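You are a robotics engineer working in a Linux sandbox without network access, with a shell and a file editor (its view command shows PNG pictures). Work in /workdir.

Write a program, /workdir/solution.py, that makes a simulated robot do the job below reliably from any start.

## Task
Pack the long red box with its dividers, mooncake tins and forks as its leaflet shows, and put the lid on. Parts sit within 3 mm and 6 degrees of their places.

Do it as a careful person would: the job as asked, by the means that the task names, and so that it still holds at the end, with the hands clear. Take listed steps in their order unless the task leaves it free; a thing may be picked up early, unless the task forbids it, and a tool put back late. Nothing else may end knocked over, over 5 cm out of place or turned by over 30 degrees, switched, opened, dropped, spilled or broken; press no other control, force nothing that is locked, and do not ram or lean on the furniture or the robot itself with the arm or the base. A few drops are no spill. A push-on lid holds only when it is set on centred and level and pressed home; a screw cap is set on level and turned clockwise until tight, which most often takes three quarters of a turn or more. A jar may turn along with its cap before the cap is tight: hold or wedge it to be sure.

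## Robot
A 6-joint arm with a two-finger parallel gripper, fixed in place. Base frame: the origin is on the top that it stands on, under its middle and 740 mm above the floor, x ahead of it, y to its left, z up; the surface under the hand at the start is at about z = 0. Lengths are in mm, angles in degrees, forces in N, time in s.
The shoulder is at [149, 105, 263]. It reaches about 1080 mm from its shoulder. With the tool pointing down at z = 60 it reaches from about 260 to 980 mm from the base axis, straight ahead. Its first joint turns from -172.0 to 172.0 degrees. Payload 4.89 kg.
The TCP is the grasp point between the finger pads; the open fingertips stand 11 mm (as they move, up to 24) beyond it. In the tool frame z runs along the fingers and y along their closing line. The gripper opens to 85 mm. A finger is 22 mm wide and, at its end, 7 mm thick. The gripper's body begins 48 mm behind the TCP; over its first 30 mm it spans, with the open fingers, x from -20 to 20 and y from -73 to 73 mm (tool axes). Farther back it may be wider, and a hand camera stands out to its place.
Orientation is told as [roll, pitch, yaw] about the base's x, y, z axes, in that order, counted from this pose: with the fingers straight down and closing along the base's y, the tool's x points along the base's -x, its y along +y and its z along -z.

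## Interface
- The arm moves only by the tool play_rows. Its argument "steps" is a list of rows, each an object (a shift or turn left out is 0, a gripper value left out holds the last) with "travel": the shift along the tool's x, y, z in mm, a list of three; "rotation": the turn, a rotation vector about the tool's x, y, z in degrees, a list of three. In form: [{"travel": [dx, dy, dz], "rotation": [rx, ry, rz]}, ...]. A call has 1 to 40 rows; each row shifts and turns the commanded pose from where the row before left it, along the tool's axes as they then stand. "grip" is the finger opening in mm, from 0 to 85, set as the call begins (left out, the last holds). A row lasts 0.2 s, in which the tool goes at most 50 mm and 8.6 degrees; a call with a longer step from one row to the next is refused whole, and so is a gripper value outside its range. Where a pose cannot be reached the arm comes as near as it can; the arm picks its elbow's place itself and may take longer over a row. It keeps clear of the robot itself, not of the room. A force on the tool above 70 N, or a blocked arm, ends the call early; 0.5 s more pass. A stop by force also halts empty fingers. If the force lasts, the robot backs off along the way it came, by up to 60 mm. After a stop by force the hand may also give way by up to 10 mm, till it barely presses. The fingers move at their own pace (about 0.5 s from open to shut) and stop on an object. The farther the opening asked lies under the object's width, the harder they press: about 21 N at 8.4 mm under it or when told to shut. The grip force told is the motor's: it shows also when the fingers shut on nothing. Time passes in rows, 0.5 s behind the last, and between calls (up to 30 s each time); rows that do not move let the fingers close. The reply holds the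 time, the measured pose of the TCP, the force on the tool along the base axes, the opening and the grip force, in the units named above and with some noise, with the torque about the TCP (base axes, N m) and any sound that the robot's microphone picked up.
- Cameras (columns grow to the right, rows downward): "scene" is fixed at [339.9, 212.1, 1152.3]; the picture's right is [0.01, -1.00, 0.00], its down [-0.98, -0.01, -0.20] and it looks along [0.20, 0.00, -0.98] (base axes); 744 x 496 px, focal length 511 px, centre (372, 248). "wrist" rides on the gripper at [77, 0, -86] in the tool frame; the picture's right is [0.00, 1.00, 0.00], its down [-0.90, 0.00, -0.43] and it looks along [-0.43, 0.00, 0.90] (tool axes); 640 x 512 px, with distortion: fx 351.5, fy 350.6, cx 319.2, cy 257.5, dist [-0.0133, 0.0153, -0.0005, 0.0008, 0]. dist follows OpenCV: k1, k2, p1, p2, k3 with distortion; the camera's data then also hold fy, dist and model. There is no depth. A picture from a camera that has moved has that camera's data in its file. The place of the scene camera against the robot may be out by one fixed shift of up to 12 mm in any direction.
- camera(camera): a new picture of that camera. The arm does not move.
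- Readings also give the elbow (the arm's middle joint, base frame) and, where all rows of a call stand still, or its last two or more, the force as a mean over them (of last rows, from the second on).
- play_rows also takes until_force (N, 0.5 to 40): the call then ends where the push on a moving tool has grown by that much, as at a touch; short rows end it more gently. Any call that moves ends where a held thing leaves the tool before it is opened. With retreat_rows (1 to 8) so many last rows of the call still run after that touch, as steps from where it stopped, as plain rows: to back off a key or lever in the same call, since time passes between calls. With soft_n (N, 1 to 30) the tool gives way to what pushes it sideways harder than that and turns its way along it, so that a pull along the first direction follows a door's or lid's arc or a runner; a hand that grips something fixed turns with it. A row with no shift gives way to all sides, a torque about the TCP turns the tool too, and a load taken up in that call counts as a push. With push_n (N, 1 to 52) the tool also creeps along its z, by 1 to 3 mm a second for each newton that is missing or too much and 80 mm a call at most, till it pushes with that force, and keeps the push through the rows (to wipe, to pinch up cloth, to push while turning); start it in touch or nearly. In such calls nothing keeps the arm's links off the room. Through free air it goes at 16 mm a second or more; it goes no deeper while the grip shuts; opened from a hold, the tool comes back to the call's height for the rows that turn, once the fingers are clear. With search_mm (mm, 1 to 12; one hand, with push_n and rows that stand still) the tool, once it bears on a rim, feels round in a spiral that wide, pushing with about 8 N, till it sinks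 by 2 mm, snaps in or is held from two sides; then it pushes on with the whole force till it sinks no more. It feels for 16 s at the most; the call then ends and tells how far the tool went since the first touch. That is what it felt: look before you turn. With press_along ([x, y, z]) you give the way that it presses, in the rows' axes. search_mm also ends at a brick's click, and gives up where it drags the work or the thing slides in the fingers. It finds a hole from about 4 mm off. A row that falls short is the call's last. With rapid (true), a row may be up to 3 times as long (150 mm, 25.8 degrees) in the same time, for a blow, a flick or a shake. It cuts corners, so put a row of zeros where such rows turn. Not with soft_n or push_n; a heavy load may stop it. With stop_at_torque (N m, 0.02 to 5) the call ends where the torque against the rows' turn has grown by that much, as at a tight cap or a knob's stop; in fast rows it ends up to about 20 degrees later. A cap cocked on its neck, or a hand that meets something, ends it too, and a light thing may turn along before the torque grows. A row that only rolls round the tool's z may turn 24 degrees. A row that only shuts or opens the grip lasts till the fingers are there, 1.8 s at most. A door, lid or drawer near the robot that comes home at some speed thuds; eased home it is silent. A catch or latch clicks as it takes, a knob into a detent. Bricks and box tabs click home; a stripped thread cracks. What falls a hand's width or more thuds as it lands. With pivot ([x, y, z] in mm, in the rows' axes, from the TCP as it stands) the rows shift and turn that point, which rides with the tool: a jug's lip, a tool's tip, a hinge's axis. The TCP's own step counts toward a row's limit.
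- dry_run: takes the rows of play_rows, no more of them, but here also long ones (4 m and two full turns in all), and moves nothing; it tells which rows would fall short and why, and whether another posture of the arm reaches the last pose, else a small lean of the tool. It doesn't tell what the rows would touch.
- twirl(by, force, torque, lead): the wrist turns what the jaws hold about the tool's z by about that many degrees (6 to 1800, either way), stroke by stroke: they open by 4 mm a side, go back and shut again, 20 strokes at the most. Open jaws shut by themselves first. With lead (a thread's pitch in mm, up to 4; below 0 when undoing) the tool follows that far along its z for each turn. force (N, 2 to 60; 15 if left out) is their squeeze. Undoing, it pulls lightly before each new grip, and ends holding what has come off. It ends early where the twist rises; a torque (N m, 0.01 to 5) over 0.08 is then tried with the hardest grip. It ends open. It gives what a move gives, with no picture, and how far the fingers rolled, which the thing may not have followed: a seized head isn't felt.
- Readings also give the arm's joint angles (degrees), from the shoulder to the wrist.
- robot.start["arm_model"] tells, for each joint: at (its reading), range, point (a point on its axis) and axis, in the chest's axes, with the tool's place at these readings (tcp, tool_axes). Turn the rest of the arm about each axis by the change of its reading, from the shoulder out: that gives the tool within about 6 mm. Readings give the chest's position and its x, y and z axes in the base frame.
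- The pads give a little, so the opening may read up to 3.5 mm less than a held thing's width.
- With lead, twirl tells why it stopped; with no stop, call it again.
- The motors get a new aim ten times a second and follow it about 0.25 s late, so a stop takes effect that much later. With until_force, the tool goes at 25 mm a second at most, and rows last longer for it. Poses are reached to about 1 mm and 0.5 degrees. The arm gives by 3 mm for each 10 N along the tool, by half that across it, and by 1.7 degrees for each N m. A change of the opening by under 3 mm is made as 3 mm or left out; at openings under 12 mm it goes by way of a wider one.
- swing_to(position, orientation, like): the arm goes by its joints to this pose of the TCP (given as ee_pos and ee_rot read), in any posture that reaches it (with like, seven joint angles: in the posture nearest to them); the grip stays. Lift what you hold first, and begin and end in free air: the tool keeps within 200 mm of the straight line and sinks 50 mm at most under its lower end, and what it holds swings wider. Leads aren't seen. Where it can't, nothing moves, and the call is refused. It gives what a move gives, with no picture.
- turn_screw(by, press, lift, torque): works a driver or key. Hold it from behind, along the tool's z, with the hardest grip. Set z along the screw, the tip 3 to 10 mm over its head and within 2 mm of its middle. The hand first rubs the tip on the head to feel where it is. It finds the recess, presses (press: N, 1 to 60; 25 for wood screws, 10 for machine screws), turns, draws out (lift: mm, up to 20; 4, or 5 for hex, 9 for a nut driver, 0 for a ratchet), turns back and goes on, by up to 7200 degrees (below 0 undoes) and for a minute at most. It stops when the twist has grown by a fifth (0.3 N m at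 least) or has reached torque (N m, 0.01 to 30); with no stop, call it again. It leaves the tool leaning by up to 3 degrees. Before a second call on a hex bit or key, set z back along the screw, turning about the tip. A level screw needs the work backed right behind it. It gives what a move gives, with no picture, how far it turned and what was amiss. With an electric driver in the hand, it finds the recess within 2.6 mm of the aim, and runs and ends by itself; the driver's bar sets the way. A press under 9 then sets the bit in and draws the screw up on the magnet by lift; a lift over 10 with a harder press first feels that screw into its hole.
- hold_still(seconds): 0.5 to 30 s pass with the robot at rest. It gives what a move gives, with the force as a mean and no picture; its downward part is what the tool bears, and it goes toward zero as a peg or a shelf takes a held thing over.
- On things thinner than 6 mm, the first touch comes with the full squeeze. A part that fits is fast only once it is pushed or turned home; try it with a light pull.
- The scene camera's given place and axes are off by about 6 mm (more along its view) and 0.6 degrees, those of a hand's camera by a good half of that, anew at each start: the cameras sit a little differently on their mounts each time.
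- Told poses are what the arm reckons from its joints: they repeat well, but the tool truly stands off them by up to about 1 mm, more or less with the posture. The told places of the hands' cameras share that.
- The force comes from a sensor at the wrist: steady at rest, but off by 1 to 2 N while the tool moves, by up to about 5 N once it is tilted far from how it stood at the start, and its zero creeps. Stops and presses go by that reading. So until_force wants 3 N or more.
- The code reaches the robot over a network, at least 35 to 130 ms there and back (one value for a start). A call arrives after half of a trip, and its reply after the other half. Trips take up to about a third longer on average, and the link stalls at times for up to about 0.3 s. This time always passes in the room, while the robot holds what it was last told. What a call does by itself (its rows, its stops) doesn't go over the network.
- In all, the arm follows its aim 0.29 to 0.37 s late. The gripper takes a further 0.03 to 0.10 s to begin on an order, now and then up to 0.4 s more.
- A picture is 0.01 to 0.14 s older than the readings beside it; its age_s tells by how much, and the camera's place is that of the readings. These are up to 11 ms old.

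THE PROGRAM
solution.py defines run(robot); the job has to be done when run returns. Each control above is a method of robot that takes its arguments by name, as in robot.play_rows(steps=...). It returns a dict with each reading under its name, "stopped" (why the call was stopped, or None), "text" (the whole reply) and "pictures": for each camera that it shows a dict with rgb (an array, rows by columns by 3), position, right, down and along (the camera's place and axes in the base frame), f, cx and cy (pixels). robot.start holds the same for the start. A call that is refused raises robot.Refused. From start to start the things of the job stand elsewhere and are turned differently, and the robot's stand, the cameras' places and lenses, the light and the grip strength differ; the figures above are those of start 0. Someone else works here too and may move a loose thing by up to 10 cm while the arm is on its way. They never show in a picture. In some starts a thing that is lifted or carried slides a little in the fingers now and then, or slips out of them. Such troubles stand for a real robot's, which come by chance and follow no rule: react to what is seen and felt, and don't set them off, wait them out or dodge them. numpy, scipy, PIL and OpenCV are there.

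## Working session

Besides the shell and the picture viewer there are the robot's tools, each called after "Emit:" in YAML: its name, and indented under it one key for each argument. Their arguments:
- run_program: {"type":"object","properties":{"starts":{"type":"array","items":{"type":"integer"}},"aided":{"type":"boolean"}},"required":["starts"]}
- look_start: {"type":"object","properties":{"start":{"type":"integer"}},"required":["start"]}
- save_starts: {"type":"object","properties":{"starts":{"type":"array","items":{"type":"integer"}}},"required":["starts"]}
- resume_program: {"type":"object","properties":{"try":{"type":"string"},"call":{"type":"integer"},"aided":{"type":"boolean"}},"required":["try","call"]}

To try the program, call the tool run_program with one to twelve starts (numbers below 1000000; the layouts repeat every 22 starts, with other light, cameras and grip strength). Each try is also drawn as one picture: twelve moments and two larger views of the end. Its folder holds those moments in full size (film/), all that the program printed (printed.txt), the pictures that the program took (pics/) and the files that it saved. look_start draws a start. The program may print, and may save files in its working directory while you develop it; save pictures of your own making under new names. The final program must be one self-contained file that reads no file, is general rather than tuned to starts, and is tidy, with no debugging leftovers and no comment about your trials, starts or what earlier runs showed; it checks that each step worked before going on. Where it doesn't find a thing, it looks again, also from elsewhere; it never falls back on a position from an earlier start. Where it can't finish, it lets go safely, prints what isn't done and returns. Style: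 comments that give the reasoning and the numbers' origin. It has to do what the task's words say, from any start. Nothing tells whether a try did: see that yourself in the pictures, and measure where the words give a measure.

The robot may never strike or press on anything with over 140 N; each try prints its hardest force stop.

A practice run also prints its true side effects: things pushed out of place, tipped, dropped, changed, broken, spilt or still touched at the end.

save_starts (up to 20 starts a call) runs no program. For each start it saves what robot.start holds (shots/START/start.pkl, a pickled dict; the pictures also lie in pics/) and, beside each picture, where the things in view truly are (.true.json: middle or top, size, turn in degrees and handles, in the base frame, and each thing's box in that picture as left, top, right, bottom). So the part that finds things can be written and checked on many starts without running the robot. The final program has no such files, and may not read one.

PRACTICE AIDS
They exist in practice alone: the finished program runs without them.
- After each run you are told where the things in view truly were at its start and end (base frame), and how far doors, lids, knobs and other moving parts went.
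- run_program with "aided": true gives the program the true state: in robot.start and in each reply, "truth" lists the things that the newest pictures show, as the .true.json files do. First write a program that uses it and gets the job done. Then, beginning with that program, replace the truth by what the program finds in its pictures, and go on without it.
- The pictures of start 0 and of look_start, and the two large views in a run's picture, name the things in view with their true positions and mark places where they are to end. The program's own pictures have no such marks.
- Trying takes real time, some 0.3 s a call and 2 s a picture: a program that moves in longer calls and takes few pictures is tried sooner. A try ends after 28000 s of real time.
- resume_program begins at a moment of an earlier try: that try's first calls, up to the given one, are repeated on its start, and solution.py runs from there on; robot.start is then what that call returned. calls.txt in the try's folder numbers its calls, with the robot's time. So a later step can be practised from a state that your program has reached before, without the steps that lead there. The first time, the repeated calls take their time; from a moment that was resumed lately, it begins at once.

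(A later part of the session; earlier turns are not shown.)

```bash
        arm, right = self.arm, thing.frame @ pose(yaw=-turn)
        # The fingers start in the cell's middle, and bear 11 mm from theirs.
        for end in (-1, 1):
            side = end * np.sign(turn)
            starts = [(apply(right, (44 * end, 32 * side, 18)), yaw_of(right) + yaw) for yaw in (0, 180)]
            shift = -21 * side * right[:3, 1]
            tool = self.planner.stroke(thing, starts, shift)
            if tool is not None:
                arm.grip(0)
                self.bench.travel(shifted(tool, z=45))
                if arm.feel(tool, 3):
                    arm.feel(shifted(tool, *shift), 2)
                    arm.move(shifted(arm.tool, *-shift / 4), 5)
                    thing.frame = right
                arm.move(shifted(arm.tool, z=45), 8)
                return

    def recover(self):
        """Gets the hand clear after a step that failed."""
        bench, arm = self.bench, self.arm
        thing = bench.held
        if thing is not None and ('left the tool' in str(arm.reply['stopped'])
                                  or arm.opening < max(thing.grip.width - 4, 1.5)):
            # The arm stops some 70 mm past where the part slipped out.
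            frame = arm.tool @ thing.in_hand
            back = (thing.origin - frame)[:2, 3]
            thing.frame = pose(*frame[:2, 3] + back * min(0.5, 70 / (norm(back) + 1)), 0, yaw_of(frame))
            bench.held, thing.has_fallen, self.is_shaken = None, True, True
        if bench.held is None:
            arm.grip(min(arm.opening + 10, 85))
            if abs(arm.tool[2, 1]) > 0.4:
                arm.play(line(arm.tool, backed(arm.tool, 40, True), 8))
        arm.play(line(arm.tool, shifted(arm.tool, z=np.clip(130 - arm.tool[2, 3], 0, 60)), 8))

    # ----- the steps

    def error(self, thing, place):
        """How far a thing's middle is from its place in the box, in mm and degrees."""
        middle = pose(z=thing.kind.size[2] / 2)
        return min((gap(thing.frame @ middle, self.bench.box.frame @ way @ middle)
                    for way in ways(thing.kind, place)), key=lambda error: error[1])

    def is_placed(self, thing, place, view):
        bench = self.bench
        if view is None or self.error(thing, place)[0] > 20:
            return False
        bench.confirm(bench.box, view)
        # A divider was felt to reach the floor, but its foot may have slid sideways.
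        spread = (0.5, 3, FIXED, 6, FIXED, 2) if isinstance(thing.kind, Divider) else RESTING
        if thing.kind is CARTON:
            spread = 10, 10, 5, FIXED, 5, 10
        frame, quality, _ = fit(thing.kind, [view], thing.frame, spread, (5, 3, 2, 2), bench.screens(thing))
        distance, angle = self.error(Thing(thing.kind, frame), place)
        print(f'{thing.kind}: {distance:.1f} mm and {angle:.1f} degrees from its place')
        return quality > thing.kind.GOOD and distance < 2.2 and angle < 4

    def inspect_dividers(self):
        """Only their notches hold the short dividers, so a part that falls on one can turn it."""
        bench, self.is_shaken = self.bench, False
        shorts = [(thing, place) for thing, place in self.done if thing.kind is SHORT]
        for _ in range(3 if shorts else 0):
            view, is_square = bench.locate(bench.box), True
            for thing, place in shorts:
                right = bench.box.frame @ place
                frame, quality, _ = max((fit(SHORT, [view], right @ pose(yaw=turn), (0.5, 1, FIXED, 2, FIXED, 4),
                                             (7, 4, 3, 2), bench.screens(thing)) for turn in range(-28, 29, 4)),
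                                        key=lambda found: found[1])
                turn = yaw_of(inv(right) @ frame)
                if quality > Plain.GOOD and abs(turn) > 3.5:
                    thing.frame, is_square = frame, False
                    self.square(thing, turn)
            if is_square:
                return

    def pack(self, thing, place):
        """Brings a part to its place; returns the view that shows it there."""
        bench = self.bench
        for _ in range(self.TRIES):
            try:
                if bench.held is None:
                    view = bench.locate(thing)
                    if self.is_shaken and not thing.has_fallen:
                        self.inspect_dividers()
                    if self.is_placed(thing, place, view):
                        return view
                plan = self.planner.plan(thing, place)
                if plan is None and thing.has_fallen and bench.held is None:
                    self.drag(thing)
                    continue
                if plan is None:
                    raise Trouble(f'no grip suits the {thing.kind}')
                grip, number, goal, is_for_box = plan
                if bench.held is None:
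                    self.take(thing, grip, number)
                if is_for_box:
                    self.put(thing, inv(bench.box.frame) @ goal)
                else:
                    self.set_down(thing, goal)
            except Trouble as trouble:
                print(f'Trying again: {trouble}')
                self.recover()
        raise Trouble(f'the {thing.kind} could not be put in its place')

    def run(self):
        bench = self.bench
        bench.survey()
        for stage in STAGES:
            for kind, place in stage:
                thing = min((thing for thing in bench.all(kind) if thing not in dict(self.done)),
                            key=lambda thing: norm(thing.position - bench.box.position))
                view = self.pack(thing, place)
                self.done.append((thing, place))
            # A later part may have shifted an earlier one.
            for thing, place in self.done[-len(stage):-1]:
                if not self.is_placed(thing, place, view):
                    view = self.pack(thing, place)

    def give_up(self):
        """Sets down what is still held, right below the hand if need be, and lifts the hand clear."""
        bench, arm = self.bench, self.arm
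        if bench.held is not None:
            try:
                self.put_aside(bench.held)
            except Trouble:
                with contextlib.suppress(Trouble):
                    arm.feel(shifted(arm.tool, z=-arm.tool[2, 3]), 3)
                bench.held = None
        self.recover()


def run(robot):
    packer = Packer(robot)
    try:
        packer.run()
        print('The box is packed and its lid is on.')
    except (Trouble, robot.Refused) as trouble:
        packer.give_up()
        left = [kind for stage in STAGES for kind, _ in stage][len(packer.done):]
        print(f"Not done: {trouble}. Still to pack: {', '.join(map(str, left))}.")
E
cat /tmp/p4_head.py /tmp/level.txt /tmp/p4_tail.py > p4_job.py; sed -i 's/self.effort(thing, tools, 3, (0, 40))/self.planner.effort(thing, tools, 3, (0, 40))/' p4_job.py; ./build.sh
```

```text
2099 ../solution.py
2312 ../solution.py
```

```bash
cd /workdir/dev; ls; wc -l p*.py; cat build.sh
```

```text
an.py
an2.py
an3.py
base0.py
base1.py
build.sh
cl.py
d1.py
d2.py
d3.py
dr.py
e.sh
ed.py
ex1.py
ex2.py
ex3.py
ex4.py
ex5.py
ex6.py
fd.py
ksim.py
lib.py
m1.py
m2.py
m3.py
meas.py
mont.py
p1_core.py
p2_vision.py
p3_bench.py
p4_job.py
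p8_drop.py
p9_debug.py
rep.sh
short.py
st.py
sv.py
t1.py
t2.py
t3.py
t4.py
t5.py
t6.py
v1.py
v2.py
v3.py
v4.py
v5.py
v6.py
v7.py
   440 p1_core.py
   740 p2_vision.py
   453 p3_bench.py
   608 p4_job.py
    55 p8_drop.py
    71 p9_debug.py
  2367 total
#!/bin/bash
cd /workdir/dev
cat p1_core.py p2_vision.py p3_bench.py p4_job.py > ../solution.py
[ "$1" = final ] || cat p9_debug.py >> ../solution.py
python -c "import ast;ast.parse(open('../solution.py').read())" && python -m pyflakes ../solution.py 2>/dev/null; wc -l ../solution.py
```

```bash
cd /workdir/dev; cat p1_core.py
```

```text
"""Pack the mooncake gift box as its leaflet shows, and put the lid on.

The leaflet's steps: long divider, three short dividers, gold and red tins,
blue and green tins, fork carton, lid.  Every part goes through one cycle:
look at it from close by, grip it, measure how it sits in the fingers, measure
the box, lower the part under a force guard, let go, and measure where it
stands.  A part that is not in its place goes through the cycle again.

Lengths are in mm, angles in degrees, forces in N.  Poses are 4 x 4 matrices in
the robot's base frame, where the table top is z = 0.  A thing's own frame lies
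in the middle of its underside, with x along its length or its lettering.
"""
import contextlib
import itertools

import cv2
import numpy as np
from scipy.ndimage import gaussian_filter1d, minimum_filter1d
from scipy.sparse.csgraph import connected_components
from scipy.spatial import ConvexHull, cKDTree
from scipy.spatial.transform import Rotation


class Trouble(Exception):
    """A step did not work; the caller looks again and retries."""


# --------------------------------------------------------------------------
# Poses
# --------------------------------------------------------------------------

inv = np.linalg.inv
norm = np.linalg.norm


def pose(x=0.0, y=0.0, z=0.0, yaw=0.0, pitch=0.0, roll=0.0):
    result = np.eye(4)
    result[:3, :3] = Rotation.from_euler('xyz', [roll, pitch, yaw], degrees=True).as_matrix()
    result[:3, 3] = x, y, z
    return result


# The tool with its fingers straight down, closing along y.
DOWN = pose(pitch=180)


def apply(frame, points):
    return np.asarray(points, float) @ frame[:3, :3].T + frame[:3, 3]


def shifted(frame, x=0.0, y=0.0, z=0.0):
    """The frame moved along the base axes."""
    result = frame.copy()
    result[..., :3, 3] += x, y, z
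    return result


def wrap(angle):
    return (angle + 180) % 360 - 180


def yaw_of(frame):
    return np.degrees(np.arctan2(frame[1, 0], frame[0, 0]))


def tilt_of(frame):
    return np.degrees(np.arccos(np.clip(frame[2, 2], -1, 1)))


def gap(a, b):
    """Distance and angle between two poses."""
    turn = Rotation.from_matrix(a[:3, :3].T @ b[:3, :3]).magnitude()
    return norm(a[:3, 3] - b[:3, 3]), np.degrees(turn)


def line(a, b, step):
    """Poses from a (left out) to b, at most step mm and step / 6 degrees apart."""
    distance, angle = gap(a, b)
    count = max(1, int(np.ceil(max(distance, 6 * angle) / step)))
    share = np.arange(1, count + 1)[:, None] / count
    turn = Rotation.from_matrix(a[:3, :3].T @ b[:3, :3]).as_rotvec()
    poses = np.tile(np.eye(4), (count, 1, 1))
    poses[:, :3, :3] = a[:3, :3] @ Rotation.from_rotvec(share * turn).as_matrix()
    poses[:, :3, 3] = a[:3, 3] + share * (b[:3, 3] - a[:3, 3])
    return poses


# --------------------------------------------------------------------------
# The arm's geometry
# --------------------------------------------------------------------------

class Kinematics:
    """Closed-form kinematics of the arm in the posture that it starts in.

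    Shoulder, elbow and first wrist joint turn about parallel axes, so they form
    a planar chain; the hand hangs at a fixed offset to the left of that plane.
    """

    # The arm meets itself once the elbow is bent by 160 degrees (dry_run), and
    # below 12 degrees it is so nearly stretched that small steps swing it widely.
    ELBOW = (12, 156)
    MAST = np.array([-85, -169])    # the axis of the robot's own mast

    def __init__(self, start):
        model = start['arm_model']
        point = np.array(model['point']) + start['chest position']
        left, across = np.array(model['axis'][1]), np.array(model['axis'][5])
        wrist = point[5] + across * ((point[6] - point[5]) @ across)

        def in_plane(a, b):
            return norm(np.cross(point[b] - point[a], left))

        self.origin = point[0]
        self.upper, self.fore = in_plane(1, 3), in_plane(3, 4)
        self.link = norm(wrist - point[5])
        self.offset = (wrist - point[0]) @ left
        self.hand = norm(np.array(model['tcp']) + start['chest position'] - wrist)
        self.limits = np.delete(np.array(model['range']), 2, axis=0) + [3, -3]
        self.limits[2] = self.ELBOW

    @staticmethod
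    def plane(q1):
        """Unit vectors ahead in the arm's plane and to the left of it."""
        cos, sin = np.cos(q1), np.sin(q1)
        return np.stack([cos, sin, 0 * q1], -1), np.stack([-sin, cos, 0 * q1], -1)

    def joints(self, tools):
        """Joint angles for an array of tool poses; NaN where out of reach."""
        axis_x, axis_z = tools[:, :3, 0], tools[:, :3, 2]
        wrist = tools[:, :3, 3] - self.hand * axis_z - self.origin
        with np.errstate(invalid='ignore'):
            q1 = (np.arctan2(wrist[:, 1], wrist[:, 0])
                  - np.arcsin(self.offset / norm(wrist[:, :2], axis=1)))
            ahead, left = self.plane(q1)
            link = np.cross(axis_z, left)
            link /= norm(link, axis=1)[:, None]
            end = wrist - self.link * link
            reach, rise = (end * ahead).sum(1), end[:, 2]
            q3 = np.arccos((reach ** 2 + rise ** 2 - self.upper ** 2 - self.fore ** 2)
                           / (2 * self.upper * self.fore))
            q2 = np.arctan2(reach, rise) - np.arctan2(self.fore * np.sin(q3),
                                                      self.upper + self.fore * np.cos(q3))
            q4 = q2 + q3 + np.arctan2(link[:, 2], (link * ahead).sum(1))
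            q5 = np.arccos((axis_z * left).sum(1))
            q6 = np.arctan2(-(axis_x * np.cross(axis_z, link)).sum(1), -(axis_x * link).sum(1))
            q = np.degrees(np.stack([q1, q2, q3, q4, q5, q6], 1))
            # 90 mm keeps the wrist housing in front of the base column.
            good = ((q >= self.limits[:, 0]) & (q <= self.limits[:, 1])).all(1) & (reach > 90)
        q[~good | self.meets_mast(q)] = np.nan
        return q

    def meets_mast(self, q):
        """The distances are where dry_run refuses; the forearm is thickest at its ends."""
        elbow, end, _, left = self.chain(q)
        share = np.linspace(0, 1, 11)
        forearm = elbow[:, None, :2] + share[:, None] * (end - elbow)[:, None, :2]
        least = np.interp(share, (0.2, 0.3, 0.6, 0.7), (87, 70, 70, 94))
        return ((norm(forearm - self.MAST, axis=2) < least).any(1)
                | (norm((elbow + 60 * left)[:, :2] - self.MAST, axis=1) < 112))

    def chain(self, q):
        """Elbow, forearm's end, wrist link's direction and the plane's left."""
        q = np.radians(q)
        ahead, left = self.plane(q[:, 0])

        def along(angle):
            return ahead * np.sin(angle)[:, None] + np.outer(np.cos(angle), [0, 0, 1])

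        elbow = self.origin + self.upper * along(q[:, 1])
        end = elbow + self.fore * along(q[:, 1] + q[:, 2])
        return elbow, end, along(np.pi / 2 + q[:, 1] + q[:, 2] - q[:, 3]), left

    def tools(self, q):
        """Tool poses for an array of joint angles."""
        _, end, link, left = self.chain(q)
        q5, q6 = np.radians(q[:, 4:5]), np.radians(q[:, 5:6])
        axis_z = left * np.cos(q5) + np.cross(left, link) * np.sin(q5)
        axis_x = -link * np.cos(q6) - np.cross(axis_z, link) * np.sin(q6)
        tcp = end + self.offset * left + self.link * link + self.hand * axis_z
        poses = np.tile(np.eye(4), (len(q), 1, 1))
        poses[:, :3] = np.stack([axis_x, np.cross(axis_z, axis_x), axis_z, tcp], 2)
        return poses

    def radius(self, point):
        return norm(np.asarray(point)[:2] - self.origin[:2])


def fingertip(opening):
    """How far the fingertips stand beyond the TCP.

    Each finger swings on a 57.5 mm link, which gives the 11 mm told for the
    open hand and the 24 mm at which shut fingers touch the table.
    """
    return np.sqrt(57.5 ** 2 - (opening / 2 - 5.5) ** 2) - 33


def hand_spheres(opening):
    """The hand as spheres (x, y, z, radius) in the tool frame.

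    The fingers are traced closely, as they work next to other things.  The
    rest is measured in scene pictures and has about 5 mm to spare.
    """
    half, tip = opening / 2, fingertip(opening)
    knee = np.array([56 + opening * 0.07, -64 - opening * 0.28])
    knuckle = np.array([half + 25, tip - 51])
    outline = [(half + 1, tip - 1, 1), (half + 6, tip - 1, 1), (half + 6, tip - 9, 4),
               (half + 8, tip - 19, 6), (half + 10, tip - 30, 6), (half + 15, tip - 41, 8),
               (*knuckle, 9), (*(knuckle + knee) / 2, 9), (*knee, 10)]
    fingers = [(x * (11 - min(radius, 4)), side * y, z, radius)
               for y, z, radius in outline for side in (-1, 1) for x in (-1, 0, 1)]
    body = [(0, 0, z, 44) for z in (-100, -135, -170, -205)]
    return np.array(fingers + body + [(0, 0, -242, 58), (83, 0, -97, 27), (55, 0, -108, 16),
                                      (-44, 0, -100, 32)], float)


class Solid:
    """An obstacle: a block, or a cylinder about its z, that stands on its frame."""

    def __init__(self, frame, size, is_round=False):
        self.into = inv(frame)
        self.half = np.array(size, float) / 2
        self.is_round = is_round

    def distance(self, points):
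        local = np.abs(apply(self.into, points) - [0, 0, self.half[2]])
        if self.is_round:
            out = np.stack([norm(local[..., :2], axis=-1), local[..., 2]], -1) - self.half[1:]
        else:
            out = local - self.half
        return norm(np.maximum(out, 0), axis=-1) + np.minimum(out.max(-1), 0)

    def hides(self, eye, points, or_backs=False):
        """Which points lie behind the solid's block (or else before it), to within a millimetre."""
        middle = np.array([0, 0, self.half[2]])
        return is_blocked(apply(self.into, eye) - middle, apply(self.into, points) - middle,
                          -self.half - 1, self.half + 1)[not or_backs]


# The table, and the robot's own plate, base column and mast as the pictures show them.
FIXED_SOLIDS = [Solid(pose(z=-100), (4000, 4000, 100)),
                Solid(pose(21, -40.5, 68), (262, 355, 34)),
                Solid(pose(60, 0, 100), (160, 160, 240), True),
                Solid(pose(*Kinematics.MAST, 100), (90, 90, 1200), True)]


def clearance(kin, tools, opening, solids, load=None):
    """Least distance from the arm, hand and load to the solids, for each tool pose.

    It is minus infinity for a pose out of reach.  load holds points of a carried
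    thing in the tool frame.
    """
    q = kin.joints(tools)
    reachable = ~np.isnan(q[:, 0])
    result = np.full(len(tools), -np.inf)
    if not reachable.any():
        return result
    tools = tools[reachable]
    spheres = hand_spheres(opening)
    if load is not None:
        spheres = np.vstack([spheres, np.column_stack([load, np.zeros(len(load))])])
    hand = spheres[:, :3] @ tools[:, :3, :3].transpose(0, 2, 1) + tools[:, None, :3, 3]
    elbow, end, _, left = kin.chain(q[reachable])
    # The forearm and the two wrist housings are about 45 mm in radius; 58 leaves a margin.
    links = np.stack([end + (elbow - end) * share for share in (0, 0.2, 0.4, 0.6, 0.8)]
                     + [end + left * side for side in (-20, 65, kin.offset)], 1)
    least = np.min([(solid.distance(hand) - spheres[:, 3]).min(1)
                    for solid in FIXED_SOLIDS + solids], 0)
    for solid in FIXED_SOLIDS[:1] + solids:
        least = np.minimum(least, solid.distance(links).min(1) - 58)
    # The upper arm (radius 62) runs beside the plane, on the same side as the hand.
    upper = (elbow - kin.origin)[:, None]
    away = hand - (kin.origin + kin.offset * left)[:, None]
    share = np.clip((away * upper).sum(2, keepdims=True) / kin.upper ** 2, 0, 1)
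    own = (norm(away - share * upper, axis=2) - spheres[:, 3]).min(1) - 62
    result[reachable] = np.minimum(least, own)
    return result


# --------------------------------------------------------------------------
# Moving
# --------------------------------------------------------------------------

class Arm:
    """Moves the tool.  Rows always start from the measured pose, so errors don't add up."""

    FAST = 45           # mm a row; the limits are 50 mm and 8.6 degrees
    TOUCH = 6.0         # N; the moving sensor's noise reaches 4 N
    MARGIN = 12         # mm kept from everything while travelling
    LOOSE = 67          # just over the lid's knob, which is the tallest of the job's things

    def __init__(self, robot):
        self.robot = robot
        self.kin = Kinematics(robot.start)
        self.read(robot.start)

    def read(self, reply):
        self.reply = reply
        self.tool = pose(*reply['ee_pos'], *reply['ee_rot'][::-1]) @ DOWN
        self.opening = reply['opening']
        self.force = np.array(reply.get('mean force', reply['wrist_force']))

    def play(self, poses, rest=2, **options):
        """Runs through the poses and rests; tells whether the call was stopped early.

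        Two still rows let the lagging arm settle, which pictures need.
        """
        rows, last = [], self.tool
        for target in poses:
            step = inv(last) @ target
            rows.append({'travel': step[:3, 3].tolist(),
                         'rotation': Rotation.from_matrix(step[:3, :3]).as_rotvec(degrees=True).tolist()})
            last = target
        rows += [{'travel': [0, 0, 0]}] * rest
        for first in range(0, len(rows), 40):
            self.read(self.robot.play_rows(steps=rows[first:first + 40], **options))
            if self.reply['stopped']:
                return True
        return False

    def grip(self, opening):
        self.play([], rest=3, grip=float(opening))

    def move(self, goal, step=15):
        """A straight move through free air."""
        if self.play(line(self.tool, goal, step)) or gap(self.tool, goal)[0] > 6:
            raise Trouble(f"a move ended early: {self.reply['stopped'] or 'out of reach'}")

    def settle(self, goal):
        """Moves to the goal and takes out the millimetre that a move may miss by."""
        for _ in range(4):
            distance, angle = gap(self.tool, goal)
            if distance < 0.3 and angle < 0.17:
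                break
            self.move(goal, 10)

    def feel(self, goal, step, limit=TOUCH):
        """Moves straight until something pushes back; tells whether it got to the goal.

        The force stop also trips on noise.  That happens anywhere, whereas a real
        obstacle stops the tool twice at the same place.
        """
        stopped_at = None
        while self.play(line(self.tool, goal, step), until_force=limit):
            if 'as much as was asked' not in self.reply['stopped']:
                raise Trouble(f"a guarded move ended: {self.reply['stopped']}")
            if gap(self.tool, goal)[0] < 2.5:
                break
            if stopped_at is not None and gap(self.tool, stopped_at)[0] < 1.5:
                return False
            stopped_at = self.tool
        return True

    def raised(self, tool, height):
        """The pose lifted to that height, and drawn in or out as far as reach requires."""
        out = tool[:2, 3] - self.kin.origin[:2]
        lift = max(0, height - tool[2, 3])
        for share in (0, 0.3, -0.3, 0.7, -0.7, 1.2):
            lifted = shifted(tool, *(-share * lift * out / norm(out)), lift)
            if not np.isnan(self.kin.joints(lifted[None])).any():
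                return lifted
        return None

    def crossing(self, a, b, bow):
        """Poses from a to b, turned as the joints would, which avoids the wrist's end stops.

        With bow 0 the TCP goes straight; with 1 it follows the joints' arc round the base.
        """
        ends = self.kin.joints(np.array([a, b]))
        count = max(1, int(gap(a, b)[0] / self.FAST))
        while True:
            share = np.linspace(0, 1, count + 1)[:, None]
            poses = self.kin.tools(ends[0] + share * (ends[1] - ends[0]))
            straight = a[:3, 3] + share * (b[:3, 3] - a[:3, 3])
            poses[:, :3, 3] = straight + [bow, bow, 0] * (poses[:, :3, 3] - straight)
            longest = (np.array([gap(p, n) for p, n in zip(poses, poses[1:])]) / [self.FAST, 8]).max()
            if longest <= 1:
                return poses[1:]
            count = int(count * longest) + 1

    def arch(self, start, goal, room, lowest):
        """The lowest clear way up, across and down, or None; room gives the poses' clearance."""
        # Where an end lies closer to something than the margin, the way only must not get worse.
        need = np.minimum(room(np.array([start, goal])) - 1, self.MARGIN)
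        lowest = max(min(start[2, 3], goal[2, 3]), lowest)
        for height in np.arange(lowest, max(520, lowest + 90), 15):
            a, b = self.raised(start, height), self.raised(goal, height)
            if a is None or b is None:
                continue
            up, down = line(start, a, 25), line(b, goal, 25)
            if room(up).min() < need[0] or room(down).min() < need[1]:
                continue
            # Only a short crossing may be as tight as its ends.
            least = max(need.min(), 1) if gap(a, b)[0] < 60 else self.MARGIN
            for bow in (0, 0.5, 1):
                across = self.crossing(a, b, bow)
                between = np.concatenate([line(p, n, 15) for p, n in zip([a, *across], across)])
                if room(between).min() >= least:
                    # Each leg's last pose is repeated, as the lagging arm would cut the corner.
                    legs = (start, up), (a, across), (b, down)
                    return [p for first, leg in legs if max(gap(first, leg[-1])) > 0.05 or len(leg) > 1
                            for p in (*leg, leg[-1])]
        return None

    def sidestep(self, room):
        """A level step to where there is most room above: out from under the robot's plate, say."""
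        need = min(room(self.tool[None])[0] - 1, self.MARGIN)

        def worth(end):
            if room(line(self.tool, end, 5)).min() < need:
                return -np.inf
            above = room(line(end, shifted(end, z=80), 10)).min()
            return min(above, 2 * self.MARGIN) - 0.05 * gap(self.tool, end)[0]

        return max([self.tool] + [shifted(self.tool, *apply(pose(yaw=bearing), (length, 0, 0)))
                                  for length in (25, 50, 100) for bearing in range(0, 360, 30)], key=worth)

    def route(self, goal, solids, load=None):
        """A clear way to the goal, or None.  Low is best: what slips out then has least way to fall."""
        def room(poses):
            return clearance(self.kin, poses, max(self.opening, 0), solids, load)

        if room(goal[None])[0] < -2:
            return None
        # A loose thing may have been moved unseen, so the way passes over the tallest of them.
        hang = self.tool[2, 3] - apply(self.tool, [(0, 0, 24)] if load is None else load)[:, 2].min()
        way = self.arch(self.tool, goal, room, self.LOOSE + hang)
        if way is None:
            aside = self.sidestep(room)
            way = self.arch(aside, goal, room, self.LOOSE + hang)
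            return way and [*line(self.tool, aside, 10), aside, *way]
        return way

    def travel(self, goal, solids, load=None):
        way = self.route(goal, solids, load)
        if way is None:
            raise Trouble('there is no clear way for the arm')
        if self.play(way, rest=1) or gap(self.tool, goal)[0] > 10:
            raise Trouble(f"a move ended early: {self.reply['stopped'] or 'out of reach'}")
```

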